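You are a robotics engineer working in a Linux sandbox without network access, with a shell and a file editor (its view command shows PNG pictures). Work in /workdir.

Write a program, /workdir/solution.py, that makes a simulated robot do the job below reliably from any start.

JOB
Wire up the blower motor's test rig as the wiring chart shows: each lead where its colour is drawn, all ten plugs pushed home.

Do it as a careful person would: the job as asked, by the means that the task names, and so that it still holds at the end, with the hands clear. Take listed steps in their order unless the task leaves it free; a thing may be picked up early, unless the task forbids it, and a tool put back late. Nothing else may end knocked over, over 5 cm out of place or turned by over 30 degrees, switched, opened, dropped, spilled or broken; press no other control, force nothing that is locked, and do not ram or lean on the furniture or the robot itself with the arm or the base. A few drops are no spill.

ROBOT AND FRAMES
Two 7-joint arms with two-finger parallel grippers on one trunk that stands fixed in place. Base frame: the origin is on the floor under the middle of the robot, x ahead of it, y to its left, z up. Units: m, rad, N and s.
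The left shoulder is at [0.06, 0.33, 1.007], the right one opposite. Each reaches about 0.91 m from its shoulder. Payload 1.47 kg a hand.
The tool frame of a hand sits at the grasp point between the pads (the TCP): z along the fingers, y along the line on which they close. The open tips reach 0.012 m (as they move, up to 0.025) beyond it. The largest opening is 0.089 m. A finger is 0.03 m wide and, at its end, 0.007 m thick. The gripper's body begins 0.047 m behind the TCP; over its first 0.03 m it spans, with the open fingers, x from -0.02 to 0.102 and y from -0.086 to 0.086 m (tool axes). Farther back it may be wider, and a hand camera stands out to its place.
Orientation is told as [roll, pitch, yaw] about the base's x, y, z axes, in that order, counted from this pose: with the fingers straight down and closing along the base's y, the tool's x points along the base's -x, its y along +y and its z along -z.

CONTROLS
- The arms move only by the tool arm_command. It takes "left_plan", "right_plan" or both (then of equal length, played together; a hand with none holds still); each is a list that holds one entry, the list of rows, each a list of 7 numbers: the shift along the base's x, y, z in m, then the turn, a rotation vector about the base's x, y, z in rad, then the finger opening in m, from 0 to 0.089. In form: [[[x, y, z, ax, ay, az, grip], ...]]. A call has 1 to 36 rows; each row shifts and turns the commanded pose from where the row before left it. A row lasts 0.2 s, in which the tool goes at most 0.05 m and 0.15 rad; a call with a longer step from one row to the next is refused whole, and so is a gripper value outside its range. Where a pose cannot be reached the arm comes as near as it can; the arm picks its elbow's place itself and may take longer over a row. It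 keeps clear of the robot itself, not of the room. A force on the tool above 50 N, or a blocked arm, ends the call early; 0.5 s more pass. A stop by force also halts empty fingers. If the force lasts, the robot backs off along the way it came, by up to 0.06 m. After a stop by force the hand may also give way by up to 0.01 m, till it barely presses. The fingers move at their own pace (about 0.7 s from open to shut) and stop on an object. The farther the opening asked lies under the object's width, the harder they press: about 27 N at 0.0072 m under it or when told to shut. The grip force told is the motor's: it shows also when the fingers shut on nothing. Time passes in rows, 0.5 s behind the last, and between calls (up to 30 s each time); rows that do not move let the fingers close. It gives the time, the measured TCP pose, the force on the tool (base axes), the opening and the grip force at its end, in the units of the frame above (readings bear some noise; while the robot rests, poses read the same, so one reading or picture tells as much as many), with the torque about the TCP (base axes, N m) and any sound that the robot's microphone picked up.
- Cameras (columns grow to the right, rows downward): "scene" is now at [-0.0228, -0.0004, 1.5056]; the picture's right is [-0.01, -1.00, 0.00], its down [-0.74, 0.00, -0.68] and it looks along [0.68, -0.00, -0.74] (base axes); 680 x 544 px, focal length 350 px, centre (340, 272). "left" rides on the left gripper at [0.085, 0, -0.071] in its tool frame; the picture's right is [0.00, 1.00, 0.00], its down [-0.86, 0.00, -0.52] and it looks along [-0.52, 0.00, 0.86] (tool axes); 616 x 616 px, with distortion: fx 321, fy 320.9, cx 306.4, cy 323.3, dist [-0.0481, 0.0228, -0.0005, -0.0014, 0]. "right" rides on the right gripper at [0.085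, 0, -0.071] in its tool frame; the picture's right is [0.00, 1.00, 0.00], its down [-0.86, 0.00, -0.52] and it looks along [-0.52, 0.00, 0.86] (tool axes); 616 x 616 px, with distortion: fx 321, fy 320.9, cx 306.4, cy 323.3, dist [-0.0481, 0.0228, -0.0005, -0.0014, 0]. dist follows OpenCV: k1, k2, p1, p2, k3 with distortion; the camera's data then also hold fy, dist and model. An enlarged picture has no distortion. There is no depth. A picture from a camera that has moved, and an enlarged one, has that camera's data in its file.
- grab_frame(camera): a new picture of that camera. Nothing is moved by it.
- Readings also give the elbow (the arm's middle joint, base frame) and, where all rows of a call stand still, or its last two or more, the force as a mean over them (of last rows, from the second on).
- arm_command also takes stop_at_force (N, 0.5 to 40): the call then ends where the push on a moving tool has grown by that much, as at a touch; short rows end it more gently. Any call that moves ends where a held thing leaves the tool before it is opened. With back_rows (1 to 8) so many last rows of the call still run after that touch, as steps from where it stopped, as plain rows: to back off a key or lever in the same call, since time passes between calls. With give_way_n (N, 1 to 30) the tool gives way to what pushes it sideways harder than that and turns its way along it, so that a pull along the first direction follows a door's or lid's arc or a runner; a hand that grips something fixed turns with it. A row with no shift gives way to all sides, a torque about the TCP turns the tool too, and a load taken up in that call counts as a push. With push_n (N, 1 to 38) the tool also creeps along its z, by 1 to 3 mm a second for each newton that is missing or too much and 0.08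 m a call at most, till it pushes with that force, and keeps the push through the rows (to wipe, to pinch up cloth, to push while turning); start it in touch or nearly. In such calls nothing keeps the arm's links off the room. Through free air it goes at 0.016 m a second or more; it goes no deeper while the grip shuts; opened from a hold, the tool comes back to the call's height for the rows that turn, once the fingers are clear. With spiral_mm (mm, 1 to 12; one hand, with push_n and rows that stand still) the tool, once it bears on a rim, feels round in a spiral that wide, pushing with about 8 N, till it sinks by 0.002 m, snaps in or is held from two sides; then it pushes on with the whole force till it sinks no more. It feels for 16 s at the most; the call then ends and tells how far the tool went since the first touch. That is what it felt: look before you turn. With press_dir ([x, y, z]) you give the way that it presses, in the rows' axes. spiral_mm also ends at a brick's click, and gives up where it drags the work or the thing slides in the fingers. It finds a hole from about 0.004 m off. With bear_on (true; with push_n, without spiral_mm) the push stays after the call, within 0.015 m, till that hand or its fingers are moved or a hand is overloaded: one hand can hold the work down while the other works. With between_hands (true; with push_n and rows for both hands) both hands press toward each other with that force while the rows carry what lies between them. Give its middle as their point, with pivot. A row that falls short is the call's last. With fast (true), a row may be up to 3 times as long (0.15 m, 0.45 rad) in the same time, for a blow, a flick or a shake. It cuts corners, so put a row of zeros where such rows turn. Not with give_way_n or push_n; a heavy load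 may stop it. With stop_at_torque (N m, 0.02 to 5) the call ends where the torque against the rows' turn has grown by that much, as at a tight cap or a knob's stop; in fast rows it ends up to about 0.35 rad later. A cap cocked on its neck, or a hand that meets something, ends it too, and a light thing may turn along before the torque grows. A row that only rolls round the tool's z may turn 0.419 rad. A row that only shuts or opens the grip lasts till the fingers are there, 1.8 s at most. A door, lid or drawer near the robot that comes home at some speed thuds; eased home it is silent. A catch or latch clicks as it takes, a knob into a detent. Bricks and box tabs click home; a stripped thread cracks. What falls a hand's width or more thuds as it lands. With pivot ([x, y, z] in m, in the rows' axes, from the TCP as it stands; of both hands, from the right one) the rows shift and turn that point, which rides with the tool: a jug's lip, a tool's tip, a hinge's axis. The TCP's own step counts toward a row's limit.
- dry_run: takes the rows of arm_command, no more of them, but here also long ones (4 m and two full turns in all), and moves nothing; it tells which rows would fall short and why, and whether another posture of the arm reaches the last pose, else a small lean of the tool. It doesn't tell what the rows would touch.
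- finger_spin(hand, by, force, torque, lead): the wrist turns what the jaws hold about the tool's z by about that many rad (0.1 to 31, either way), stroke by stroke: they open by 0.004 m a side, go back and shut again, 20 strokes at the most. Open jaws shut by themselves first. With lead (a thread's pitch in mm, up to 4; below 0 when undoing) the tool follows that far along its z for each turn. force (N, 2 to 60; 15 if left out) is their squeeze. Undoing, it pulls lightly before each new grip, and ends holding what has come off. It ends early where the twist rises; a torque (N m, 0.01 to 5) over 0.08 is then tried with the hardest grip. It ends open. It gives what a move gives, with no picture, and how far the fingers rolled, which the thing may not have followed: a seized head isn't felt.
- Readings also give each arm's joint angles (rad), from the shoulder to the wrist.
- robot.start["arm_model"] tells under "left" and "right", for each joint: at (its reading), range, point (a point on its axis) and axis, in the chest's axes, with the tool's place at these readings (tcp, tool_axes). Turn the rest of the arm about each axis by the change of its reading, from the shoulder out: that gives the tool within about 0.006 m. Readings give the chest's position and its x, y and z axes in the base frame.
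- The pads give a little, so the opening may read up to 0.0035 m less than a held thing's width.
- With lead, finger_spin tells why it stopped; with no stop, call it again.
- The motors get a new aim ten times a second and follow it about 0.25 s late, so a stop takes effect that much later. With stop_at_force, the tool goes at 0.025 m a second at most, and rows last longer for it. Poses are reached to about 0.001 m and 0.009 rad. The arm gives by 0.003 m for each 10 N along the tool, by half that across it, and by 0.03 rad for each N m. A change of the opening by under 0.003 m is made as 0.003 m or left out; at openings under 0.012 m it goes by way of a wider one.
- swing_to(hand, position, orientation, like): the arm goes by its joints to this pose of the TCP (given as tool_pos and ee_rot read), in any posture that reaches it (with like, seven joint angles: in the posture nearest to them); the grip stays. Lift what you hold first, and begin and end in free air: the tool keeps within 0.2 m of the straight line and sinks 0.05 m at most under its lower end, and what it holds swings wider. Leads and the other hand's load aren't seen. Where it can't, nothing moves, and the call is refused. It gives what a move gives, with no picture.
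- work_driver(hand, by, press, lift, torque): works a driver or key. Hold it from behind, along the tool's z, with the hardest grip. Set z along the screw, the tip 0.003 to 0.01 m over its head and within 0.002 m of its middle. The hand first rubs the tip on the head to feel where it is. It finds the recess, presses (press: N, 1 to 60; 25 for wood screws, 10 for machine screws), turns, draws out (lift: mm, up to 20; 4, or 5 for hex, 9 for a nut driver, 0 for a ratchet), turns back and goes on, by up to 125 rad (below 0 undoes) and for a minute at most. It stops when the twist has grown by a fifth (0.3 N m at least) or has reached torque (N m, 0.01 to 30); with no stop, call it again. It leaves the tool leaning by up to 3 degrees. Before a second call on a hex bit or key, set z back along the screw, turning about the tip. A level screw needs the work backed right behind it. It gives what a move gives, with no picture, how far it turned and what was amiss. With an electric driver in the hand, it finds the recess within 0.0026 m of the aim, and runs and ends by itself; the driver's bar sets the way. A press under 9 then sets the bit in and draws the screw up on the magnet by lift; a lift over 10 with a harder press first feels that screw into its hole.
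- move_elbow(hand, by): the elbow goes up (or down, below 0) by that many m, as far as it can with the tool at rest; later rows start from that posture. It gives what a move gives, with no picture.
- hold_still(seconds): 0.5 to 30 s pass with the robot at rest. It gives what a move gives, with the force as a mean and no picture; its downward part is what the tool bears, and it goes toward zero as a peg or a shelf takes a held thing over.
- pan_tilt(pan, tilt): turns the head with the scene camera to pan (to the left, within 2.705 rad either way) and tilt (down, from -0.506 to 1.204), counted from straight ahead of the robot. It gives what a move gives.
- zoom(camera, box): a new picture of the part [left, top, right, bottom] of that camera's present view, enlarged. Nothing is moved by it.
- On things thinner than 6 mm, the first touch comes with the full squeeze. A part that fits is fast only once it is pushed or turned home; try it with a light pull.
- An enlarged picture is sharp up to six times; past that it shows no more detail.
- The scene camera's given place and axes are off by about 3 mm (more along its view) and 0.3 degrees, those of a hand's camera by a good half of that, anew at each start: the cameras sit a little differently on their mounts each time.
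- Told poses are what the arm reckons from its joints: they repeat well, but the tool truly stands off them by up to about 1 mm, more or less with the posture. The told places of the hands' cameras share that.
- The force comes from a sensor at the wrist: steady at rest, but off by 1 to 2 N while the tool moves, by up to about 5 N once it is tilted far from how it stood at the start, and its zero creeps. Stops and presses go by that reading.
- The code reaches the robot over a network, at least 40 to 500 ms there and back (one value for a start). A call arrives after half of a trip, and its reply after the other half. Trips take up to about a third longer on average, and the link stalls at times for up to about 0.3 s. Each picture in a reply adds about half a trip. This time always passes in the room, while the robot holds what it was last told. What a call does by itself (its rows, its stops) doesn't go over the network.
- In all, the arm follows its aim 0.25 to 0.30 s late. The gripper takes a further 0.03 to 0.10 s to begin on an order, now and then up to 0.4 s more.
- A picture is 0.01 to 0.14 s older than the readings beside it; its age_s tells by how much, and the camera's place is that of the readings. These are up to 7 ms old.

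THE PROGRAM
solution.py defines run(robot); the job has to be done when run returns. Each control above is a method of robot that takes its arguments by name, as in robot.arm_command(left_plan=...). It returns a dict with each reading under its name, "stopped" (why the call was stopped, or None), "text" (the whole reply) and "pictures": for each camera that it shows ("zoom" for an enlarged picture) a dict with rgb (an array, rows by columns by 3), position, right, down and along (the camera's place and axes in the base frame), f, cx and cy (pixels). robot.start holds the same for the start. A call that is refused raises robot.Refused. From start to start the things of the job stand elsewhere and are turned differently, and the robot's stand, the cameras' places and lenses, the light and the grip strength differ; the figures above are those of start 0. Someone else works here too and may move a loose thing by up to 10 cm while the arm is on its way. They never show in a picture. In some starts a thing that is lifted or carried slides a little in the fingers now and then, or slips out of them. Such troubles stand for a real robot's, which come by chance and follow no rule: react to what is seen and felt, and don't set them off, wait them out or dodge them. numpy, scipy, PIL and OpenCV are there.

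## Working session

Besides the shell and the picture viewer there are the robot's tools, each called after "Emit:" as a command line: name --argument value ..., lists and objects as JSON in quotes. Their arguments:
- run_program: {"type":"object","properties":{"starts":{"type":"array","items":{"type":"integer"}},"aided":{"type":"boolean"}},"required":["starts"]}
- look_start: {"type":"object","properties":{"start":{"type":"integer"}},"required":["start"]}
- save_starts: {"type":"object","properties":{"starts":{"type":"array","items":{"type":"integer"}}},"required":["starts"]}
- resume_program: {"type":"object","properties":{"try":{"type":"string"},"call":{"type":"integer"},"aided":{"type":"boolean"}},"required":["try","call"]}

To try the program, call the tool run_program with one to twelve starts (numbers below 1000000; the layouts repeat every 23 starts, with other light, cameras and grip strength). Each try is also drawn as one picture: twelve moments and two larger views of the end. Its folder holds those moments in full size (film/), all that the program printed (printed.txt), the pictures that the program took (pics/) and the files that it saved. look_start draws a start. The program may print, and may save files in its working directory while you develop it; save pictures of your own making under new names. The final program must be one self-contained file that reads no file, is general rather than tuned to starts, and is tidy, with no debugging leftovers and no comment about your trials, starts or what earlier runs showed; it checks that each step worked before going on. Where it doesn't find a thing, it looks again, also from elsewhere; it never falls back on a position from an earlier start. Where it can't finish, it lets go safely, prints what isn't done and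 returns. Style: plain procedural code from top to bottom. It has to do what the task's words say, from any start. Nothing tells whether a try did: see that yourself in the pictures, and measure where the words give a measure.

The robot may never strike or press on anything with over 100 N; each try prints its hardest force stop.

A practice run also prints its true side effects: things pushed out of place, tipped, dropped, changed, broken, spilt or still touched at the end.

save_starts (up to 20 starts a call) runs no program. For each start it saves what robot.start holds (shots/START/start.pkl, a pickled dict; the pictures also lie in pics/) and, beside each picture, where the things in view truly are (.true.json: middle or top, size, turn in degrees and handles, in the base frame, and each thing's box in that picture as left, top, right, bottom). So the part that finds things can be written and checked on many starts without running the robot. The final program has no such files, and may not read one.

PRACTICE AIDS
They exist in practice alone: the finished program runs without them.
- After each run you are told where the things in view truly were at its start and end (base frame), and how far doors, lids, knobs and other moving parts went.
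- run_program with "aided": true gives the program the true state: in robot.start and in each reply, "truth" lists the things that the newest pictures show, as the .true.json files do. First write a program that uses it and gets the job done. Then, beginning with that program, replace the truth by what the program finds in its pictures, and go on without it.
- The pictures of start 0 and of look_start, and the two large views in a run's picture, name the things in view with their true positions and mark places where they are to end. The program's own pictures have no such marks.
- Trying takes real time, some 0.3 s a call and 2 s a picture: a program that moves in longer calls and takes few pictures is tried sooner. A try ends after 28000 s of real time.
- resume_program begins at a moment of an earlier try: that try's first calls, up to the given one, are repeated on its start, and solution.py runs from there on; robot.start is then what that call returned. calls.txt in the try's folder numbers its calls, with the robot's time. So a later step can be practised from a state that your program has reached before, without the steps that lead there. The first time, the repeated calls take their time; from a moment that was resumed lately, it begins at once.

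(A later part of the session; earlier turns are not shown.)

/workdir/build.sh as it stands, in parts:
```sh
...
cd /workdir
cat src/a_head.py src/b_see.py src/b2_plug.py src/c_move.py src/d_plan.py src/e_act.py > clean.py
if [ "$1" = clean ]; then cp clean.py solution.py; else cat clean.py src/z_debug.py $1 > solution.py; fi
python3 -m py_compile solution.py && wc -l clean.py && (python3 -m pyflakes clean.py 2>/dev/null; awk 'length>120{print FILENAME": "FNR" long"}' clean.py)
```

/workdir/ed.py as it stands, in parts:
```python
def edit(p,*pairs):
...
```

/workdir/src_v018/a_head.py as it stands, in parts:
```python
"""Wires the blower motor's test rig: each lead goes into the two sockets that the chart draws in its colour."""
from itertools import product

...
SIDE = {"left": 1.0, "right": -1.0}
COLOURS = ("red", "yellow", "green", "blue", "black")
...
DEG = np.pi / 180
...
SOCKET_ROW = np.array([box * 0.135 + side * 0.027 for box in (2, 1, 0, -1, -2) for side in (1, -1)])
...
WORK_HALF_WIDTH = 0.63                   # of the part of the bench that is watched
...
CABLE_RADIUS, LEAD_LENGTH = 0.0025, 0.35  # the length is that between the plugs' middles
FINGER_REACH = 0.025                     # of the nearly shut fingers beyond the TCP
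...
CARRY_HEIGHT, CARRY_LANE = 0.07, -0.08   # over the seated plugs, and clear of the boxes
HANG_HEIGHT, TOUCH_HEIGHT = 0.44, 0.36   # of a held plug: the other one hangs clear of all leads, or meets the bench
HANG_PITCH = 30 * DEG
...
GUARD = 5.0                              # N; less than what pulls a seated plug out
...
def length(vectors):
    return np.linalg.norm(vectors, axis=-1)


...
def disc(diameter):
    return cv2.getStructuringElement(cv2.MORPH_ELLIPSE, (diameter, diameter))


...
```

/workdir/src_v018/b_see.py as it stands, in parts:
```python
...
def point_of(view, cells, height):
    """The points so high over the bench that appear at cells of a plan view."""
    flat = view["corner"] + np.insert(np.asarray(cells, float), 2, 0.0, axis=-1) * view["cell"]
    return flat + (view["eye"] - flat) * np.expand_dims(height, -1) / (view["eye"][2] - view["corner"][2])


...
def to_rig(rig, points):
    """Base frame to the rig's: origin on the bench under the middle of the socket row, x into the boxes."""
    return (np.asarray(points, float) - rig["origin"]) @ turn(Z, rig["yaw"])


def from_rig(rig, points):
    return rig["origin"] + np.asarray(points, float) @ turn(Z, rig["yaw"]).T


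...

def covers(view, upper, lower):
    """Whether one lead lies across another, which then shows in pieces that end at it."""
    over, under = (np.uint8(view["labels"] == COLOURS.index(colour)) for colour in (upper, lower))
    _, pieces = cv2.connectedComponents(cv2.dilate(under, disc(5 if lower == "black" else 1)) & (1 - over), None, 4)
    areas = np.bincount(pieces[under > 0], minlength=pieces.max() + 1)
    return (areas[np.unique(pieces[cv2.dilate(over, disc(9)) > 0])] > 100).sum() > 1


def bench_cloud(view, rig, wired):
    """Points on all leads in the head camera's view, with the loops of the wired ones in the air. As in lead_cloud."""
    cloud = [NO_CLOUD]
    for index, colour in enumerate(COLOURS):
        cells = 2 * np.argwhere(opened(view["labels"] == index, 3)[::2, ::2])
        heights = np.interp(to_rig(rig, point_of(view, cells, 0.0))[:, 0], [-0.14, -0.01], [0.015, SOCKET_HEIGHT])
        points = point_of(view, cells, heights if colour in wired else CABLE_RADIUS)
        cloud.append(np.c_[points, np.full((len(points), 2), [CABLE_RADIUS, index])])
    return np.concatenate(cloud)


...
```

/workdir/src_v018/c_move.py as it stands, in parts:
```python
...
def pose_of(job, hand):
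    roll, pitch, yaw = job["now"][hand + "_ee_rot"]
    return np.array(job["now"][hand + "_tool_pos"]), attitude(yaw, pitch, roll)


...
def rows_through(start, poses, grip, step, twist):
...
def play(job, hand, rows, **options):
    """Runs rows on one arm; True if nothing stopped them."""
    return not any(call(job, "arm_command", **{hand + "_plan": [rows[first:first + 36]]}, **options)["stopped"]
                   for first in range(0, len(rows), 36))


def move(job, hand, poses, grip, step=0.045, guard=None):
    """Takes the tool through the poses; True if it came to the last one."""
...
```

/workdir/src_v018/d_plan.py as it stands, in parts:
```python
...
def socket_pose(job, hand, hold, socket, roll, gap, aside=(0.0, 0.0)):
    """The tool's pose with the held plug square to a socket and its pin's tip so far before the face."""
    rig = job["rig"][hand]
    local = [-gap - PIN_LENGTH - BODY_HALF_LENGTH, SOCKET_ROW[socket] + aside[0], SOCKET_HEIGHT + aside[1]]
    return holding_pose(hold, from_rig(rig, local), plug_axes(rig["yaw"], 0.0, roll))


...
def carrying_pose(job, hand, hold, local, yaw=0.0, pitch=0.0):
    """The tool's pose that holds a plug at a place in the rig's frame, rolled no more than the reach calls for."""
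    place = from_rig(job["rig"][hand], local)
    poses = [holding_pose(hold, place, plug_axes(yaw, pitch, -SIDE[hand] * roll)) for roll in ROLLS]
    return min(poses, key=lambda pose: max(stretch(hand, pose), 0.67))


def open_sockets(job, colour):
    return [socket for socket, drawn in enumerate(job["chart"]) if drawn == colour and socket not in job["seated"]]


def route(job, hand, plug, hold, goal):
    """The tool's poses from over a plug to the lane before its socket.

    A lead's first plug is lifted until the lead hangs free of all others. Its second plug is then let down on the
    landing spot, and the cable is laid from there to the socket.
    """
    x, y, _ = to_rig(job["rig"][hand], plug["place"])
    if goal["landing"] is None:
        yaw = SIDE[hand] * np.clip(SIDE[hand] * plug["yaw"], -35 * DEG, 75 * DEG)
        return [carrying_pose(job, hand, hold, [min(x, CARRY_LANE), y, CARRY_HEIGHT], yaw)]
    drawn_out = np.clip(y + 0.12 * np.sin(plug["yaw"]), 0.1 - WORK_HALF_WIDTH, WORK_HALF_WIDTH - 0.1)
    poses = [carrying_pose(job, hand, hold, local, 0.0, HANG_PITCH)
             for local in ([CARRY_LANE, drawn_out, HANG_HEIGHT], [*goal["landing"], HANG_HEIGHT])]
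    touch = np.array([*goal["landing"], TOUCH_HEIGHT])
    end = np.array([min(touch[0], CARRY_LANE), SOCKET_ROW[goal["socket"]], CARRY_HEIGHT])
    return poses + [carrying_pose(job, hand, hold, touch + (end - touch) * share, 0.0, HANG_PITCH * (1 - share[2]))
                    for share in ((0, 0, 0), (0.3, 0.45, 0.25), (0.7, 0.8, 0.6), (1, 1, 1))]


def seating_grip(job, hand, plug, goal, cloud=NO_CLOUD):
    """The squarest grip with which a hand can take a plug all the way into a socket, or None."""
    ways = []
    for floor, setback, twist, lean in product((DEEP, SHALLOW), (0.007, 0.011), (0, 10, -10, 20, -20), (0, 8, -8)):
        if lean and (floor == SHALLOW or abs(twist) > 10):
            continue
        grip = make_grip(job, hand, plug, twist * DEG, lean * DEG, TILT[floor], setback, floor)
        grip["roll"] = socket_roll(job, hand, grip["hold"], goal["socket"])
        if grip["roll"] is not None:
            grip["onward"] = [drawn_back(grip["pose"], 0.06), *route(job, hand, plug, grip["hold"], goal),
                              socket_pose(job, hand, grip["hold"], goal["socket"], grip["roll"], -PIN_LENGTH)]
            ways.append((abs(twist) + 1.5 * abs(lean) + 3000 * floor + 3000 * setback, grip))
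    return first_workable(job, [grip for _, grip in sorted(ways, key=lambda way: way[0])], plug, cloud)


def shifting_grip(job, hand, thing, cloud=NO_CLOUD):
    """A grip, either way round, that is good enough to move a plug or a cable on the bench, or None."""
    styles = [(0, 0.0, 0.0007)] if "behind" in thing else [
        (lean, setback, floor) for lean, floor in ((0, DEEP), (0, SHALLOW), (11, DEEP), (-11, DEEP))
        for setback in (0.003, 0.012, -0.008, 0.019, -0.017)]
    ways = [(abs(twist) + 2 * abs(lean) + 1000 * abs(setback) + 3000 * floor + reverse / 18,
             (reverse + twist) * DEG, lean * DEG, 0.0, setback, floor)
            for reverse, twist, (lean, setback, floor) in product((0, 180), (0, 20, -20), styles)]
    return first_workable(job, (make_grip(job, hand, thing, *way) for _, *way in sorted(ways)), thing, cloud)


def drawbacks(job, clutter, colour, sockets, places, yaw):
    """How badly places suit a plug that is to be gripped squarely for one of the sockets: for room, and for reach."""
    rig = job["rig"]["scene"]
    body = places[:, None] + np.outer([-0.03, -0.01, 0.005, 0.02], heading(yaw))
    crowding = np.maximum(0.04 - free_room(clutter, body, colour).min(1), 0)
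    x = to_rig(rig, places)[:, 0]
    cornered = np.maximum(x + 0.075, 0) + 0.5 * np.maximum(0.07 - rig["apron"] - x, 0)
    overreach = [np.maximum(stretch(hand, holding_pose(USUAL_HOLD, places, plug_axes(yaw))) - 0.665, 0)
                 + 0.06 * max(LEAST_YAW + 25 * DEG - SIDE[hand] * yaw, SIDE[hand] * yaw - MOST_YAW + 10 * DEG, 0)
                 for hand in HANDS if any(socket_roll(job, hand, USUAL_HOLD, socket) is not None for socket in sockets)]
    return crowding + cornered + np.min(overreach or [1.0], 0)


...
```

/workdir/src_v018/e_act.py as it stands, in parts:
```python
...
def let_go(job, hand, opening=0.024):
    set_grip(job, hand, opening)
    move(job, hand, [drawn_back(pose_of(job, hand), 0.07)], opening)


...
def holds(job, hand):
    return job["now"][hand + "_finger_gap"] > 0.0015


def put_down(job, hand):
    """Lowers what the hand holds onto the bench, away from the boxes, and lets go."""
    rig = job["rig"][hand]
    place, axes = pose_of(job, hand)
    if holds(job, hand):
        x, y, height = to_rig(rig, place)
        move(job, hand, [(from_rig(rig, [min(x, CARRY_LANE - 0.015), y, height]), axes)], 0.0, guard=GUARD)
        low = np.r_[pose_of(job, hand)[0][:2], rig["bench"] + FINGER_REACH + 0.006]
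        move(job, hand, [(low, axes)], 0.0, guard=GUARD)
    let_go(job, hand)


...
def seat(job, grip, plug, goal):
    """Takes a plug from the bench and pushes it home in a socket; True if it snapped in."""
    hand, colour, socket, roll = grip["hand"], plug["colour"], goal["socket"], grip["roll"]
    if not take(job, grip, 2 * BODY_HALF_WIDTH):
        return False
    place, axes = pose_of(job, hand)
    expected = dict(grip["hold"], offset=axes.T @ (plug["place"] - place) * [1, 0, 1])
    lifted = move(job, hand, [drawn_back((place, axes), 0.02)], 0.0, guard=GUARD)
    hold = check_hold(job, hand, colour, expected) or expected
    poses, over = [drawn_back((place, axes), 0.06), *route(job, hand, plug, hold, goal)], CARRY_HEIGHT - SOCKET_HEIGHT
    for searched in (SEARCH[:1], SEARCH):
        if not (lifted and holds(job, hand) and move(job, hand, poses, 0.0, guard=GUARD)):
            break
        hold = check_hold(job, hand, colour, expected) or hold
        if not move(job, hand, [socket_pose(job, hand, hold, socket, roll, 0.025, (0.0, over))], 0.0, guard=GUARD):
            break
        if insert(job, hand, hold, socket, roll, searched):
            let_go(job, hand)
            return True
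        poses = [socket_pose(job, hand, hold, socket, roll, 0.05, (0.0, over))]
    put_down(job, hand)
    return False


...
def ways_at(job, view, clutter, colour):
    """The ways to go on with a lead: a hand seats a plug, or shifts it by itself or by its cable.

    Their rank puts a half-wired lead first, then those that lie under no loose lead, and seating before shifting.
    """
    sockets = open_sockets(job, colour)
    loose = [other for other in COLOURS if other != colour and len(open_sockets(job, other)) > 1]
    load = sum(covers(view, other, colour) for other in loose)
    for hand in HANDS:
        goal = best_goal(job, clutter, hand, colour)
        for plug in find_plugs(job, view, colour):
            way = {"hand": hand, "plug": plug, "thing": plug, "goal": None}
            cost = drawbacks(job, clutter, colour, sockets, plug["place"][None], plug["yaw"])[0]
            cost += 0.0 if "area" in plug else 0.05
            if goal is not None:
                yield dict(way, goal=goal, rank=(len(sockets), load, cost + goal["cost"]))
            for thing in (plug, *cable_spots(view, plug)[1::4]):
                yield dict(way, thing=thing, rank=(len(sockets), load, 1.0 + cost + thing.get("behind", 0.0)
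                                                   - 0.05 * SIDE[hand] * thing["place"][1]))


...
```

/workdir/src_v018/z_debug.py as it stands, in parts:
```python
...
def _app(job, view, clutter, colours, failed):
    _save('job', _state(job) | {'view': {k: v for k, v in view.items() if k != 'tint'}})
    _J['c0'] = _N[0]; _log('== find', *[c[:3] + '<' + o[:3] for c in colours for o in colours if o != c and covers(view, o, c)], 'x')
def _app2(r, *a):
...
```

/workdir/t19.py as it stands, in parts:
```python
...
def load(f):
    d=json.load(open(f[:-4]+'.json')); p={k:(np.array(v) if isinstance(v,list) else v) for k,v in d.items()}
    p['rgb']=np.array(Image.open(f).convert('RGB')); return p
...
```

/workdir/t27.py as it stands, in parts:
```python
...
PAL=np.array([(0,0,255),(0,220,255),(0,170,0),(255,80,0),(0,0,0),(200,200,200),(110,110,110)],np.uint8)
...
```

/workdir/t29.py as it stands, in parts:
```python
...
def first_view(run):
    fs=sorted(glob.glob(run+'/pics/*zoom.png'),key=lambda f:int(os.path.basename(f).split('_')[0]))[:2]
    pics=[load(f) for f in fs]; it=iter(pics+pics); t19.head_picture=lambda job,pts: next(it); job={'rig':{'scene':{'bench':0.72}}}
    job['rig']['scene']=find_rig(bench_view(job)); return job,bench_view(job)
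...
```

```bash
cd /workdir; for r in 0 22 4; do echo == $r; grep -B14 -A0 "EVENT missed" runs/018_start$r/log.txt | grep "hold\|take\|refined\|missed\|seating_grip" | cut -c1-230 | head -14; done
```

```text
== 0
[ 197.7 c106] seating_grip right black 3 right [ 588.7 -404.1  748.1] rpy [  0.  -10.  -79.4] op 20 fl 1 off [-6.9 23.5] roll 5 dry 0
[ 207.1 c112] refined black [ 590.6 -414.3  725.9] yaw -84 pitch 0 seen 1.00 bare 0.00 ERR [-1.4  0.2 -0.1] -1 0
[ 207.1 c113] seating_grip right black 3 right [ 589.5 -403.5  748.1] rpy [  0. -10. -84.] op 20 fl 1 off [-6.9 23.8] roll 5 dry 0
[ 215.0 c117] take True gap 0.012
[ 216.5 c119] hold [-7.   0.  23.7] pitch 0.0 -> [-10.1  -1.9  25.2] pitch 0.5  true off [-8.2  0.5 23.5] pitch 0
[ 269.4 c121] hold [-7.   0.  23.7] pitch -0.5 -> None  true off [-7.7  1.  24.4] pitch 4
[ 282.5 c130] feed missed
[ 282.5 c130] EVENT missed
[ 287.5 c134] hold [-7.   0.  23.7] pitch -0.6 -> None  true off [-9.2  0.4 23.9] pitch 4
[ 302.1 c144] feed missed
[ 302.1 c144] EVENT missed
[ 315.8 c155] feed missed
[ 315.8 c155] EVENT missed
== 22
[ 510.4 c265] refined blue [540.1 525.3 726.2] yaw 97 pitch 0 seen 0.99 bare 0.00 ERR [ 1.1 -0.2  0.2] 0 0
[ 510.4 c266] seating_grip left blue 7 left [541.5 514.5 748.4] rpy [  0.  -10.   97.3] op 20 fl 1 off [-6.9 23.8] roll -0 dry 0
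[ 518.0 c270] take True gap 0.012
[ 519.5 c272] hold [-7.6 -0.  23.8] pitch -0.1 -> [-8.5 -0.7 24.3] pitch 0.4  true off [-8.2  0.  24. ] pitch 0
[ 592.5 c275] hold [-7.6 -0.  23.8] pitch -0.5 -> [-4.5 -0.8 19.9] pitch -4.3  true off [-8.1  0.5 23.8] pitch 0
[ 606.5 c285] feed missed
[ 606.5 c285] EVENT missed
== 4
[ 428.8 c218] seating_grip left yellow 4 left [536.6 -30.3 748.2] rpy [  0.  -10.  -44.3] op 20 fl 1 off [-6.9 23.7] roll -0 dry 0
[ 436.3 c224] refined yellow [547. -40. 726.] yaw -47 pitch 0 seen 1.00 bare 0.00 ERR [-1.2  0.7  0. ] -0 0
[ 436.3 c225] seating_grip left yellow 4 left [539.6 -32.  748.2] rpy [  0.  -10.  -47.1] op 20 fl 1 off [-6.9 23.8] roll -0 dry 0
[ 443.8 c229] take True gap 0.0119
[ 445.2 c231] hold [-6.3 -0.  23.8] pitch 0.1 -> [-7.   0.9 23.2] pitch 0.5  true off [-7.1  0.4 23.2] pitch 0
[ 448.2 c233] hold [-6.3 -0.  23.8] pitch -0.2 -> None  true off [-7.2  0.1 23.6] pitch 0
[ 463.9 c242] feed missed
[ 463.9 c242] EVENT missed
[ 469.7 c246] hold [-6.3 -0.  23.8] pitch -0.5 -> [-4.3  0.2 19.9] pitch 4.0  true off [-7.  -0.7 23.7] pitch 0
[ 480.0 c253] feed missed
[ 480.0 c253] EVENT missed
[ 491.6 c263] feed missed
[ 491.6 c263] EVENT missed
[ 500.8 c271] feed missed
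```

```bash
cd /workdir; python3 t27.py 018_start4:35,314,353,391,411,433; sed -n 420,432p runs/018_start4/calls.txt | cut -c1-400; ls runs/018_start4/film runs/018_start4/pics | tail -30 | tr '\n' ' '
```

```text
420 747.0 s arm_command
421 749.7 s arm_command
422 751.7 s arm_command
423 752.8 s arm_command
424 754.2 s arm_command
425 754.3 s zoom
426 766.1 s arm_command
427 767.1 s arm_command
428 778.7 s arm_command
429 779.8 s arm_command
430 780.8 s arm_command
431 783.0 s arm_command
432 783.2 s zoom
514_right.json 514_right.png 516_right.json 516_right.png 518_right.json 518_right.png 520_zoom.json 520_zoom.png 521_zoom.json 521_zoom.png 523_left.json 523_left.png 525_left.json 525_left.png 527_left.json 527_left.png 529_left.json 529_left.png 532_right.json 532_right.png 534_right.json 534_right.png 536_right.json 536_right.png 538_right.json 538_right.png 540_right.json 540_right.png 543_right.json 543_right.png 
```

View /workdir/v/a.png

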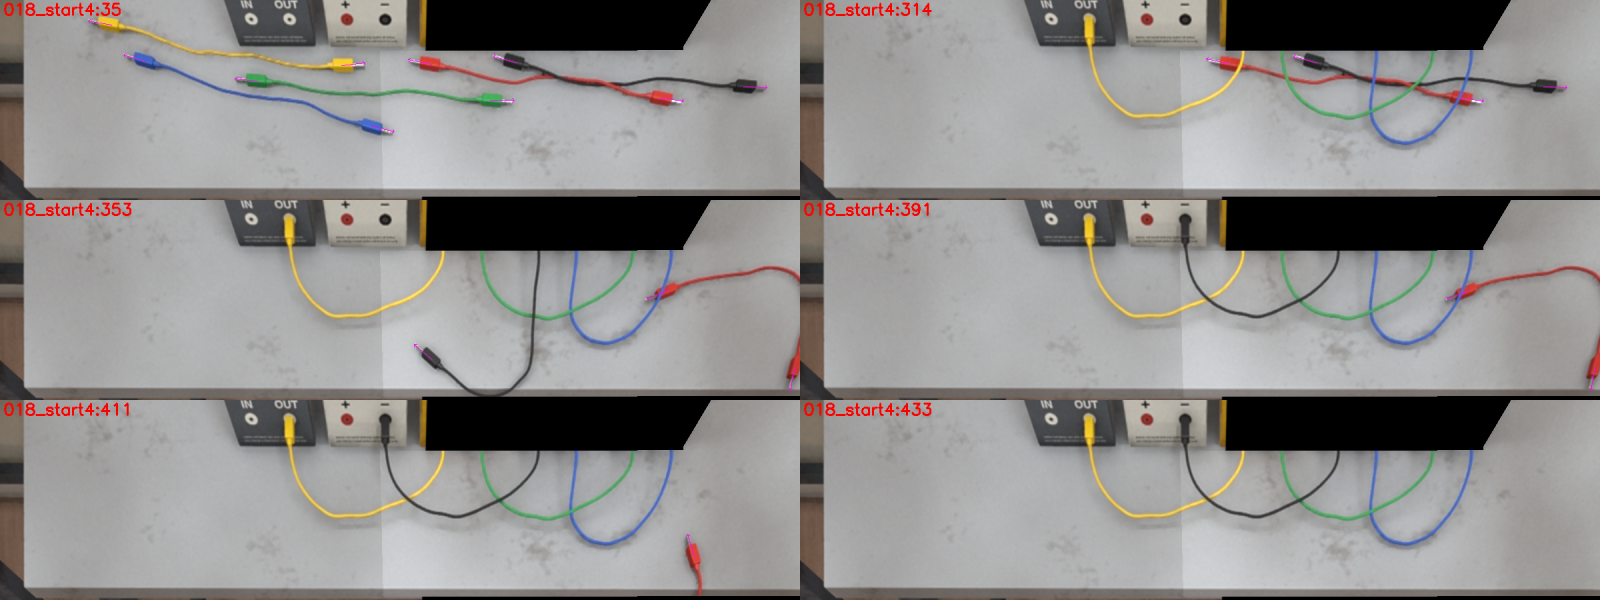

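```bash
cd /workdir; cat t29.py; cat t14.py; python3 t14.py 018_start0:121 018_start0:134 018_start22:275 018_start4:233 018_start4:246
```

```text
# label maps of first head views of many runs
from t27 import *
def first_view(run):
    fs=sorted(glob.glob(run+'/pics/*zoom.png'),key=lambda f:int(os.path.basename(f).split('_')[0]))[:2]
    pics=[load(f) for f in fs]; it=iter(pics+pics); t19.head_picture=lambda job,pts: next(it); job={'rig':{'scene':{'bench':0.72}}}
    job['rig']['scene']=find_rig(bench_view(job)); return job,bench_view(job)
if __name__=='__main__':
    rows=[]
    for run in [r for a in sys.argv[1:] for r in sorted(glob.glob(a))]:
        job,v=first_view(run); L=PAL[v['labels']][80:340,200:1480][::-1,::-1].copy()
        s=run[5:]+' '+' '.join(c[:3]+'<'+o[:3] for c in COLOURS for o in COLOURS if o!=c and covers(v,o,c))
        cv2.putText(L,s,(5,255),0,0.8,(0,0,255),2); rows.append(cv2.resize(L,(800,162),interpolation=cv2.INTER_AREA))
    cv2.imwrite('v/a.png',np.vstack([np.hstack(rows[i:i+2]) for i in range(0,len(rows)-1,2)]))
src=open('clean.py').read().replace("    beyond = tint[int(front","    ROWS[:]=[front,rear,None,column]\n    beyond = tint[int(front").replace("    def misses(change):\n        front_miss","    ROWS[:]=[front,rear,tip,column]\n    def misses(change):\n        front_miss")
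ROWS=[]; exec(src)
import pickle,glob,sys
ims=[]
for a in sys.argv[1:]:
    r,c=a.split(':'); d=pickle.load(open(f'runs/{r}/hold_{int(c):04d}.pkl','rb')); p=d['picture']; t=d['true']
    im=p['rgb'][...,::-1].copy(); im=np.clip(255*(im/255.)**0.7,0,255).astype(np.uint8)
    ROWS[:]=[]; m=measure_hold(p,d['colour'],d['hold'])
    if t is not None:
        R=plug_axes(t[1],t[2])
        for mk in ([0.0143,0,0.0056],[-0.0144,0,-0.0053],[0.032,0,0.0012]):
            u,v=project(p,t[0]+R@mk); cv2.line(im,(190,int(v)),(230,int(v)),(0,255,0),2)
    for v in ROWS[:3]:
        if v is not None: cv2.line(im,(390,int(v)),(430,int(v)),(0,0,255),2)
    im=im[40:600,190:430].copy(); cv2.putText(im,a[4:]+(' ok' if m else ' None'),(3,20),0,0.6,(255,0,255),2); ims.append(cv2.resize(im,None,fx=0.75,fy=0.75,interpolation=cv2.INTER_AREA))
n=(len(ims)+1)//2; ims+=[ims[0]*0]; cv2.imwrite("v/a.png",np.vstack([np.hstack(ims[:n]),np.hstack(ims[n:2*n])]))
```

View /workdir/v/a.png

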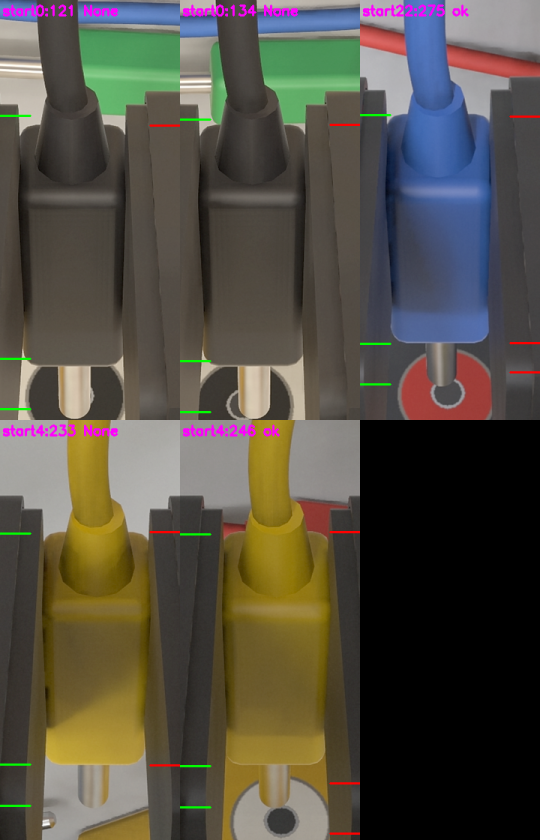

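```bash
cd /workdir; grep "rig \|felt" runs/018_start4/log.txt; awk '/c233\]/{f=1} /c314\]/{f=0} f' runs/018_start4/log.txt | awk '/      f /{last=$0; next} {if(last) print last; last=""; print}' | cut -c1-200; for r in 0 5 22 4; do echo; grep -B2 "feed home" runs/018_start$r/log.txt | grep "      f " | awk '{$1="";print}' | sed 's/.* f \[\([^]]*\)\].*/\1/' | awk 'NR%2==1{printf "(%s %s) ",$2,$3}'; done
```

```text
[  27.9 c20] felt left 720.0 expected 722.0
[  46.1 c32] felt right 720.2 expected 718.0
[  49.7 c33] rig left [688.7 -90.3 720. ] yaw 0.02 bias [-0.6  0.   2.2]
[  49.7 c33] rig right [689.  -88.2 720.2] yaw 0.06 bias [ 0.6  0.  -2.4]
[  49.7 c33] rig scene [688.8 -89.2 720.1] yaw 0.04 bias [-0.2 -4.2  0.1]
[ 448.2 c233] hold [-6.3 -0.  23.8] pitch -0.2 -> None  true off [-7.2  0.1 23.6] pitch 0
[ 463.9 c242]       f [ 1.  -2.1 -1.8] F [-17.3   4.    2.9] T [0.07, 0.21, 0.15] true d-0.5 p-1 y0 off[-6.7  0.3 23.9]
[ 463.9 c242] feed missed
[ 463.9 c242] EVENT missed
[ 465.0 c243]    move short left at [649.  -63.  787.5] aim [640.  -66.3 785.8] [0.07, 1.251, 1.091, 1.115, -1.21, 1.232, -2.056]
[ 469.7 c246] hold [-6.3 -0.  23.8] pitch -0.5 -> [-4.3  0.2 19.9] pitch 4.0  true off [-7.  -0.7 23.7] pitch 0
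[ 480.0 c253]       f [-1.5 -1.8 -0.2] F [-15.6   3.9   2.1] T [0.1, 0.25, 0.14] true d0.5 p-6 y0 off[-7.4  0.1 24.1]
[ 480.0 c253] feed missed
[ 480.0 c253] EVENT missed
[ 481.1 c254]    move short left at [649.5 -64.7 785.1] aim [644.5 -65.3 785.5] [0.148, 1.304, 1.089, 0.937, -1.124, 1.328, -2.171]
[ 491.6 c263]       f [-1.6 -1.8  1.4] F [-18.1   4.3   2.5] T [0.09, 0.33, 0.15] true d0.5 p-6 y0 off[-7.5  0.3 23.5]
[ 491.6 c263] feed missed
[ 491.6 c263] EVENT missed
[ 493.7 c265]    move short left at [648.8 -62.3 787.7] aim [644.5 -65.2 786.5] [0.119, 1.278, 1.082, 0.998, -1.126, 1.297, -2.14]
[ 500.8 c271]       f [-1.4 -1.2 -2.4] F [-15.1   3.4   2.2] T [0.11, 0.27, 0.13] true d0.5 p-6 y0 off[-7.3 -0.4 23.6]
[ 500.8 c271] feed missed
[ 500.8 c271] EVENT missed
[ 511.2 c280]       f [-1.3  0.8 -1.1] F [-17.5   3.7   2.6] T [0.06, 0.29, 0.12] true d0.5 p-6 y0 off[-7.2 -0.3 24. ]
[ 511.2 c280] feed missed
[ 511.2 c280] EVENT missed
[ 520.3 c288]       f [-1.4 -3.7 -0.6] F [-15.7   4.3   2.5] T [0.11, 0.28, 0.16] true d0.5 p-5 y0 off[-7.3  0.2 23.2]
[ 520.3 c288] feed missed
[ 520.3 c288] EVENT missed
[ 543.1 c307]       f [10.1  0.7  5.6] F [-23.7   2.9   0.6] T [0.05, 0.33, 0.13] true d11.5 p-2 y0 off[-6.6 -0.3 23.2]
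[ 544.3 c308]    ! arm_command  snap (array([663.8, -62.7, 786.8]), [-11.7, -3.3, -2.3], 0.0119)
[ 545.2 c309]       f [14.8  0.7  5.8] F [-6.6 -5.6 -4. ] T [-0.11, 0.29, -0.16] true d16.5 p1 y0 off[-6.6 -0.3 23.5]
[ 545.2 c309] feed home
[ 548.2 c311]    move short left at [657.1 -57.4 858.7] aim [650.9 -62.5 855.5] [0.072, 1.124, 1.082, 1.103, -1.127, 1.283, -2.091]
[ 548.2 c311] EVENT yel4L

(-0.3 2.1) (-0.8 0.) (0.7 -3.1) (0.7 0.1) (-0.1 -1.2) (-0.5 -0.5) (0.8 -0.4) (0.6 -0.4) (-0.6 -1.) (0.8 0.3) 
(1.1 0.2) (0.3 -0.4) (1.1 0.6) (0.9 -1.1) (0.6 -0.3) (0.3 -0.8) (1. -0.5) (0.9 -0.6) (0.4 0.1) (0.7 0.1) 
(2.1 -0.4) (0.3 -0.6) (0.8 0.3) (0.6 0.5) (0.7 -0.1) (0.5 -0.2) (0.7 0.2) (0.9 0.1) (-1. 0.4) (0.3 0.2) 
(0.3 0.5) (0.5 -0.4) (0. -0.1) (-0.1 -0.4) (1. 0.) (0.7 5.7) (0.8 -0.7) (1.1 -0.3) 
```

```bash
cd /workdir; awk '/c233\]/{f=1} /c243\]/{f=0} f' runs/018_start4/log.txt | cut -c1-200;  awk '/c289\]/{f=1} /c310\]/{f=0} f' runs/018_start4/log.txt | cut -c1-200; python3 - <<'E'
import pickle,numpy as np
j=pickle.load(open('runs/018_start4/job_0217.pkl','rb')); print({k:np.array(v)*1e3 for k,v in j['aims'].items()})
E
```

```text
[ 448.2 c233] hold [-6.3 -0.  23.8] pitch -0.2 -> None  true off [-7.2  0.1 23.6] pitch 0
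[ 457.7 c237]       f [-1.6 -0.1 -1.1] F [-0.1 -0.1 -0.2] T [0.02, -0.03, -0.01] true d-2.5 p0 y0 off[-7.2 -0.6 24.2]
[ 459.0 c238]       f [ 0.6 -0.  -0.8] F [-0.3 -0.2 -0.2] T [0.02, -0.06, -0.01] true d-0.5 p0 y0 off[-7.1 -0.7 23.5]
[ 460.2 c239]       f [ 1.2 -0.7 -0.8] F [-3.3 -0.3  0.3] T [0.04, 0.03, -0.01] true d0.5 p0 y0 off[-7.6 -0.1 23.6]
[ 461.5 c240]       f [ 1.2 -1.  -1.1] F [-7.7  1.6  1.8] T [0.05, 0.05, 0.05] true d0.5 p-1 y0 off[-7.6  0.2 23.3]
[ 462.7 c241]       f [ 1.  -2.1 -1.7] F [-13.2   2.8   1.8] T [0.11, 0.15, 0.13] true d-0.5 p-1 y0 off[-6.7  0.3 23.8]
[ 463.9 c242]       f [ 1.  -2.1 -1.8] F [-17.3   4.    2.9] T [0.07, 0.21, 0.15] true d-0.5 p-1 y0 off[-6.7  0.3 23.9]
[ 463.9 c242] feed missed
[ 463.9 c242] EVENT missed
{'left': array([[0.        , 0.        ],
       [0.94586244, 0.02490749]]), 'right': array([[ 0.        ,  0.        ],
       [ 0.31110454,  0.51564291],
       [ 0.50297361, -0.38326637],
       [ 0.02228267, -0.07310888],
       [-0.11164718, -0.44060274]])}
```

```bash
cd /workdir; awk '/c28[89]\]|c29[0-9]\]|c30[0-9]\]/' runs/018_start4/log.txt | cut -c1-200; python3 t21.py 2>&1 | tail -3; cat t21.py | head -30
```

```text
[ 520.3 c288]       f [-1.4 -3.7 -0.6] F [-15.7   4.3   2.5] T [0.11, 0.28, 0.16] true d0.5 p-5 y0 off[-7.3  0.2 23.2]
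[ 520.3 c288] feed missed
[ 520.3 c288] EVENT missed
[ 525.7 c293]       f [-1.1  0.4  5.1] F [-0.3  0.2 -0.2] T [-0.03, -0.06, -0.02] true d0.5 p-4 y0 off[-6.9  0.1 23.8]
[ 527.0 c294]       f [-0.1  0.2  5.6] F [-2.4  1.4  1.6] T [0.01, -0.01, 0.03] true d1.5 p-4 y0 off[-7.   0.3 23.3]
[ 528.2 c295]       f [2.4 0.4 5.6] F [-3.4  0.7  1.1] T [0.04, -0.05, 0.02] true d4.5 p-5 y0 off[-7.5  0.1 23.3]
[ 529.4 c296]       f [3.7 0.4 5.6] F [-7.8  2.6  2. ] T [0.09, 0.03, 0.09] true d5.5 p-5 y0 off[-7.2  0.2 23.4]
[ 530.7 c297]       f [4.  0.3 5.7] F [-9.9  2.5  1.4] T [0.09, 0.12, 0.08] true d5.5 p-5 y0 off[-6.8  0.2 23.5]
[ 531.9 c298]       f [4.  0.6 5.7] F [-15.    5.    2.8] T [0.15, 0.23, 0.17] true d5.5 p-5 y0 off[-6.8 -0.1 23.7]
[ 533.2 c299]       f [4.1 0.5 5.7] F [-17.    4.8   3. ] T [0.14, 0.24, 0.17] true d5.5 p-5 y0 off[-6.8  0.  23.7]
[ 534.4 c300]       f [4.2 0.5 5.7] F [-16.1   4.3   1.3] T [0.11, 0.25, 0.15] true d5.5 p-5 y0 off[-6.7  0.  23.8]
[ 535.6 c301]       f [4.2 0.5 5.7] F [-17.    3.3   1.5] T [0.11, 0.26, 0.13] true d5.5 p-5 y0 off[-6.7 -0.2 23.6]
[ 536.9 c302]       f [4.4 0.5 5.8] F [-23.3   5.6   2. ] T [0.14, 0.38, 0.19] true d6.5 p-5 y0 off[-7.5 -0.  23.7]
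[ 538.1 c303]       f [7.2 0.5 5.6] F [-13.6   0.8  -1.6] T [0.01, 0.27, 0.05] true d9.5 p-3 y0 off[-7.5 -0.1 23.6]
[ 539.4 c304]       f [7.4 0.4 5.6] F [-19.3   3.4   1.4] T [0.08, 0.27, 0.14] true d9.5 p-3 y0 off[-7.3 -0.  23.7]
[ 540.6 c305]       f [7.6 0.4 5.7] F [-23.1   4.4   2.1] T [0.08, 0.32, 0.16] true d9.5 p-3 y0 off[-7.1  0.  23.7]
[ 541.8 c306]       f [8.9 0.5 5.7] F [-22.8   3.7   0.8] T [0.08, 0.34, 0.15] true d10.5 p-2 y0 off[-6.8 -0.1 23.5]
[ 543.1 c307]       f [10.1  0.7  5.6] F [-23.7   2.9   0.6] T [0.05, 0.33, 0.13] true d11.5 p-2 y0 off[-6.6 -0.3 23.2]
[ 544.3 c308]    ! arm_command  snap (array([663.8, -62.7, 786.8]), [-11.7, -3.3, -2.3], 0.0119)
[ 544.3 c308]       f [14.8  0.7  5.7] F [-11.7  -3.3  -2.3] T [-0.07, 0.3, -0.1] true d16.5 p1 y0 off[-6.6 -0.3 23.5]
[ 545.2 c309]       f [14.8  0.7  5.8] F [-6.6 -5.6 -4. ] T [-0.11, 0.29, -0.16] true d16.5 p1 y0 off[-6.6 -0.3 23.5]
[ 545.2 c309] feed home
    for f in sorted(glob.glob('runs/'+sys.argv[1]+'/log.txt')):
                                      ~~~~~~~~^^^
IndexError: list index out of range
# per feed: outcome, holds measured vs true, and first/last feed lines
import sys,re,glob,numpy as np
num=lambda s:np.array([float(v) for v in s.split()])
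for f in sorted(glob.glob('runs/'+sys.argv[1]+'/log.txt')):
    H=[];F=[];g=''
    for l in open(f):
        if 'seating_grip' in l and 'None' not in l: g=re.search(r'grip (\d) (.)\w+ (\w+).*fl (\d).*roll (\S+)',l); g=f"{g[1]}{g[2]}{g[3][0]} fl{g[4]} r{g[5]}"; H=[]
        if '] hold' in l:
            m=re.search(r'-> \[(.*?)\] pitch (\S+)',l); t=re.search(r'true off \[(.*?)\] pitch (\S+)',l)
            H.append('None' if not m else '?' if not t else '(%.0f %.0f %.0f|%.0f)'%(*(num(m[1])-num(t[1])),float(m[2])-float(t[2])))
        if '      f [' in l: F.append(l)
        if '] feed ' in l:
            P=[-num(re.search(r'F \[(.*?)\]',x)[1])[0] for x in F]; t=[re.search(r'true d(\S+) p(\S+) y(\S+)',x) for x in F]
            k=int(np.argmax(P)); out=l.split()[-1]
            if len(sys.argv)<3 or out!='home' or P[k]>23 or any(h=='None' for h in H): print(f[14:-8],l.split()[1 if l[1]!=' ' else 2][:-1],g,*H,out,f'n{len(F)} max {P[k]:.0f}',t[k] and t[k][0][5:],'first',t[0] and t[0][0][5:])
            F=[];H=[]
```

```bash
cd /workdir; cat > t32.py <<'E'
# crossings: crops of tint and labels for all touching pairs
from t29 import *
from itertools import combinations
T=[]
for run in [r for a in sys.argv[1:] for r in sorted(glob.glob(a))]:
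    job,v=first_view(run)
    for a,b in combinations(range(5),2):
        if b!=4 and 'ALL' not in os.environ: continue
        m=(cv2.dilate(np.uint8(v['labels']==a),disc(9))>0)&(v['labels']==b)
        if m.sum()<8: continue
        r,c=np.argwhere(m).mean(0).astype(int); s=np.s_[max(r-22,0):max(r-22,0)+44,c-66:c+66]
        im=np.vstack([np.uint8(np.clip(v['tint'][...,::-1]*190,0,255))[s][::-1,::-1],PAL[v['labels']][s][::-1,::-1]])
        im=cv2.resize(im,None,fx=3,fy=3,interpolation=cv2.INTER_NEAREST)
        A,B=COLOURS[a],COLOURS[b]
        cv2.putText(im,f"{run.split('start')[1]} {A[:3]}>{B[:3]} {int(covers(v,A,B))} rev {int(covers(v,B,A))}",(3,16),0,0.6,(255,0,255),2); T.append(im)
print(len(T))
while len(T)%4: T.append(T[0]*0)
cv2.imwrite('v/a.png',np.vstack([np.hstack(T[i:i+4]) for i in range(0,len(T),4)]))
E
python3 t32.py 'runs/010_*' 'runs/018_start4' 'runs/018_start22' 'runs/009_start1?'
```

```text
9
```

View /workdir/v/a.png

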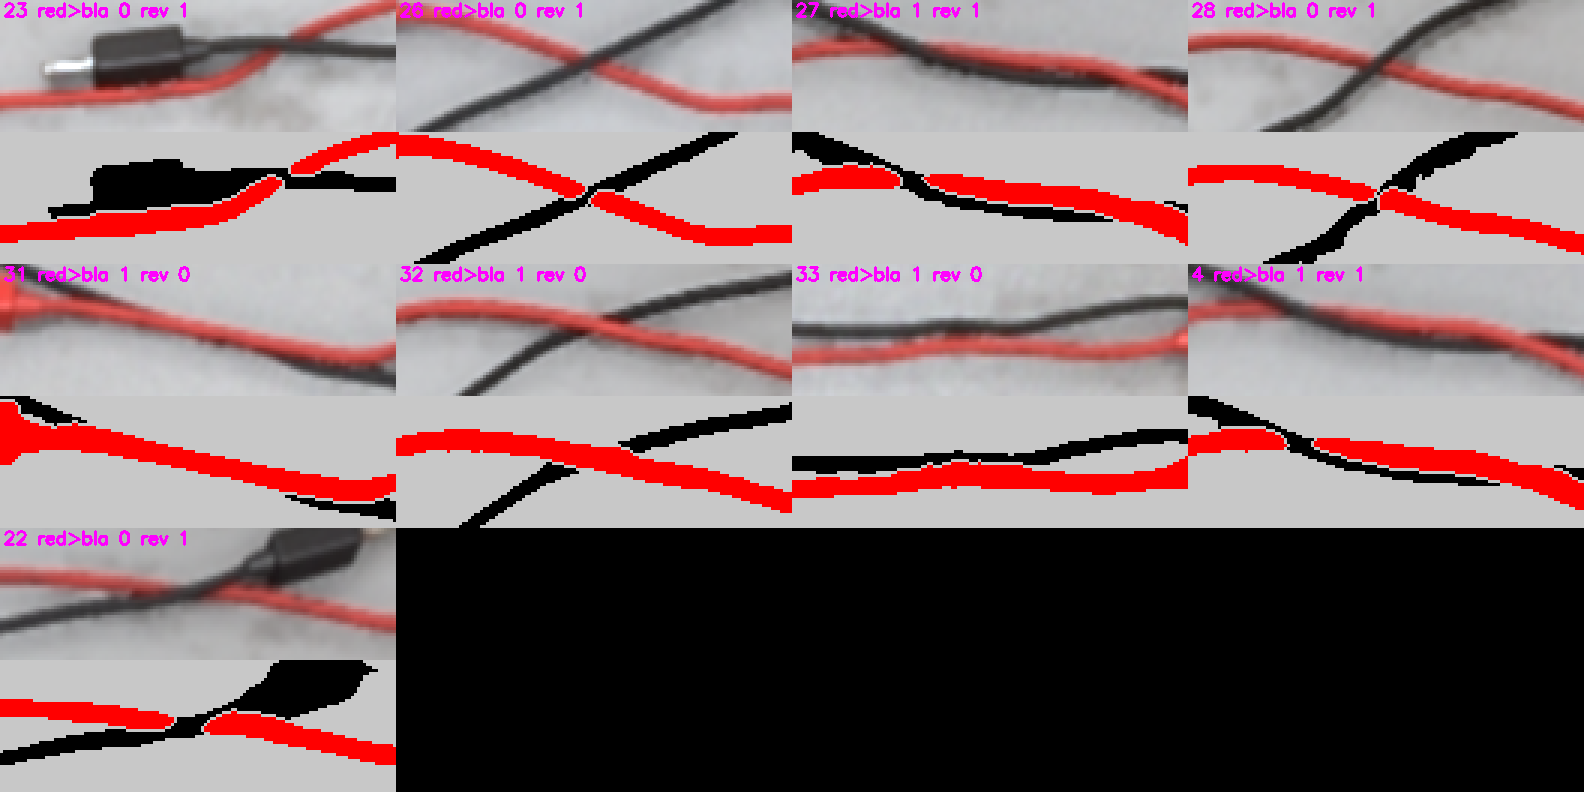

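```bash
cd /workdir; python3 - <<'E'
from ed import edit
edit('b_see.py',(('def covers','def bench_cloud'),'''def crossings(view, upper, lower):
    """The places where one lead lies across another, which then shows in pieces that end at it."""
    over, under = (np.uint8(view["labels"] == COLOURS.index(colour)) for colour in (upper, lower))
    _, index = cv2.connectedComponents(cv2.dilate(under, disc(5 if lower == "black" else 1)) & (1 - over), None, 4)
    pieces = [np.argwhere((index == k) & (under > 0)) for k in np.unique(index[cv2.dilate(over, disc(9)) > 0]) if k]
    places = []
    for piece, other in combinations([piece for piece in pieces if len(piece) > 100], 2):
        gaps, nearest = cKDTree(other).query(piece)
        places.append(point_of(view, (piece[np.argmin(gaps)] + other[nearest[np.argmin(gaps)]]) / 2, CABLE_RADIUS))
    return places


'''))
edit('a_head.py',("from itertools import product","from itertools import combinations, product"),
("HANG_HEIGHT, TOUCH","CHECK_LANE = -0.13                       # from here a hand's camera sees the held plug against the bench\nHANG_HEIGHT, TOUCH"))
edit('d_plan.py',(('def route','def seating_grip'),'''def checking_pose(job, hand, hold, socket):
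    return carrying_pose(job, hand, hold, [CHECK_LANE, SOCKET_ROW[socket], CARRY_HEIGHT], 0.0, -10 * DEG)


def route(job, hand, plug, hold, goal):
    """The tool's poses from over a plug to where the hold is checked before its socket.

    A lead's first plug is lifted until the lead hangs free of all others. Its second plug is then let down on the
    landing spot, and the cable is laid from there to the socket.
    """
    (x, y, _), last = to_rig(job["rig"][hand], plug["place"]), checking_pose(job, hand, hold, goal["socket"])
    if goal["landing"] is None:
        yaw = SIDE[hand] * np.clip(SIDE[hand] * plug["yaw"], -35 * DEG, 75 * DEG)
        return [carrying_pose(job, hand, hold, [min(x, CARRY_LANE), y, CARRY_HEIGHT], yaw), last]
    drawn_out = np.clip(y + 0.12 * np.sin(plug["yaw"]), 0.1 - WORK_HALF_WIDTH, WORK_HALF_WIDTH - 0.1)
    poses = [carrying_pose(job, hand, hold, local, 0.0, HANG_PITCH)
             for local in ([CARRY_LANE, drawn_out, HANG_HEIGHT], [*goal["landing"], HANG_HEIGHT])]
    touch = np.array([*goal["landing"], TOUCH_HEIGHT])
    end = np.array([min(touch[0], CARRY_LANE), SOCKET_ROW[goal["socket"]], CARRY_HEIGHT])
    return poses + [carrying_pose(job, hand, hold, touch + (end - touch) * share, 0.0, HANG_PITCH * (1 - share[2]))
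                    for share in ((0, 0, 0), (0.3, 0.45, 0.25), (0.7, 0.8, 0.6))] + [last]


'''),
('''    cornered = np.maximum(x + 0.075, 0) + 0.5 * np.maximum(0.07 - rig["apron"] - x, 0)
''','''    margin = max(0.07, 0.03 + 0.1 * np.cos(yaw) * (len(sockets) > 1))  # a loose lead could slide off the bench
    cornered = np.maximum(x + 0.075, 0) + 0.5 * np.maximum(margin - rig["apron"] - x, 0)
'''))
edit('e_act.py',(('def put_down','def shift'),'''def carry(job, hand, poses, pulls):
    """Takes a held plug through the poses, with so many light pulls where its lead catches; True if it came through."""
    return all(any(holds(job, hand) and play(job, hand, rows_through(pose_of(job, hand), [pose], 0.0, 0.045, 0.13),
                                             stop_at_force=GUARD) for _ in range(pulls)) for pose in poses)


def put_down(job, hand):
    """Lowers what the hand holds onto the bench, clear of the boxes and of the edge, and lets go."""
    rig = job["rig"][hand]
    place, axes = pose_of(job, hand)
    if holds(job, hand):
        _, y, height = to_rig(rig, place)
        move(job, hand, [(from_rig(rig, [CARRY_LANE - 0.02, y, min(height, 0.12)]), axes)], 0.0, guard=GUARD)
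        low = np.r_[pose_of(job, hand)[0][:2], rig["bench"] + FINGER_REACH + 0.006]
        move(job, hand, [(low, axes)], 0.0, guard=GUARD)
    let_go(job, hand)


'''),
('''        if not (lifted and holds(job, hand) and move(job, hand, poses, 0.0, guard=GUARD)):''','''        if not (lifted and carry(job, hand, poses, len(open_sockets(job, colour)))):'''),
('''        poses = [socket_pose(job, hand, hold, socket, roll, 0.05, (0.0, over))]''','''        poses = [socket_pose(job, hand, hold, socket, roll, 0.025, (0.0, over)), checking_pose(job, hand, hold, socket)]'''),
('''    Their rank puts a half-wired lead first, then those that lie under no loose lead, and seating before shifting.
''','''    Their rank puts a half-wired lead first, then those that lie under no loose lead, and seating before shifting.
    Of two leads that are twisted together, an end that lies on top comes first.
'''),
('''    load = sum(covers(view, other, colour) for other in loose)
''','''    under = [place for other in loose for place in crossings(view, other, colour)]
    over = [place for other in loose for place in crossings(view, colour, other)]
'''),
('''            cost += 0.0 if "area" in plug else 0.05
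''','''            to_under, to_over = (min((length(place - plug["place"]) for place in places), default=1.0)
                                 for places in (under, over))
            cost += 0.05 * ("area" not in plug) + 0.1 * (to_under < to_over)
'''),
('''rank=(len(sockets), load, cost + goal["cost"]))''','''rank=(len(sockets), len(under), cost + goal["cost"]))'''),
('''rank=(len(sockets), load, 1.0 + cost''','''rank=(len(sockets), len(under), 1.0 + cost'''))
edit('z_debug.py',("covers(view, o, c)","crossings(view, o, c)"))
E
sed -i 's/covers(v,o,c)/crossings(v,o,c)/' t29.py; sed -i 's/int(covers(v,A,B))/len(crossings(v,A,B))/; s/int(covers(v,B,A))/len(crossings(v,B,A))/' t32.py; ./build.sh; cat t26.py; python3 t26.py 'runs/018_start4/job_0314.pkl'
```

```text
1264 clean.py
# approach on saved head views
import t19; from t27 import *
import time
np.set_printoptions(precision=0,suppress=True,linewidth=200)
t19.reachable=lambda job,hand,poses: max(stretch(hand,p) for p in poses)<0.72
t19.pose_of=lambda job,hand: (WAITING_PLACE*[1,SIDE[hand],1],attitude(SIDE[hand]*0.6))
def g2s(g): return g and f"rpy{Rotation.from_matrix(g['pose'][1] @ np.diag([-1., 1, -1])).as_euler('xyz')/DEG} roll{g.get('roll',0)/DEG:.0f}"
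for f in sorted(glob.glob(sys.argv[1])):
    job=pickle.load(open(f,'rb')); view=job['view']; rig=job['rig']['scene']
    colours=[c for c in COLOURS if open_sockets(job,c)]
    t=time.time(); clutter=bench_cloud(view,rig,[c for c in COLOURS if c not in colours]); w=approach(job,view,clutter,colours,{c:[] for c in COLOURS})
    s=f"{f[5:-4]} "+' '.join(c[:3]+'<'+o[:3] for c in colours for o in colours if o!=c and covers(view,o,c))
    if w:
        p=w['plug']; g=w['goal']; s+=f" | {w['hand'][0]} {p['colour']} {p['place'][:2]*1e3}{p['yaw']/DEG:.0f} rank {w['rank'][2]*1e3:.0f} {g2s(w['grip'])}"
        if g: s+=f" > {g['socket']} {g['landing'] is not None and from_rig(rig,[*g['landing'],0])[:2]*1e3}"
        else:
            ps=shift_poses(job,clutter,w['grip'],w['thing'],p); s+=f" SHIFT {w['thing'].get('behind',0)*1e3:.0f}->{ps and ps[-1][0][:2]*1e3}"
    else: s+=' NOWAY'
    print(s,f'{time.time()-t:.1f}s')Traceback (most recent call last):
  File "/workdir/t26.py", line 12, in <module>
    s=f"{f[5:-4]} "+' '.join(c[:3]+'<'+o[:3] for c in colours for o in colours if o!=c and covers(view,o,c))
                    ~~~~~~~~^^^^^^^^^^^^^^^^^^^^^^^^^^^^^^^^^^^^^^^^^^^^^^^^^^^^^^^^^^^^^^^^^^^^^^^^^^^^^^^^
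  File "/workdir/t26.py", line 12, in <genexpr>
    s=f"{f[5:-4]} "+' '.join(c[:3]+'<'+o[:3] for c in colours for o in colours if o!=c and covers(view,o,c))
                                                                                           ^^^^^^
NameError: name 'covers' is not defined
```

```bash
cd /workdir; sed -i 's/covers(view/crossings(view/' t26.py; python3 t26.py 'runs/018_start4/job_0314.pkl';  python3 t26.py 'runs/018_start4/job_0391.pkl'
```

```text
018_start4/job_0314 red<bla bla<red | r red [ 608. -388.]-97 rank 38 rpy[  8. -10. -98.] roll0 > 2 [614. 303.] 0.9s
018_start4/job_0391  | r red [ 619. -400.]111 rank 1094 rpy[ 11.   0. -69.] roll0 SHIFT 0->[ 569. -429.] 0.6s
```

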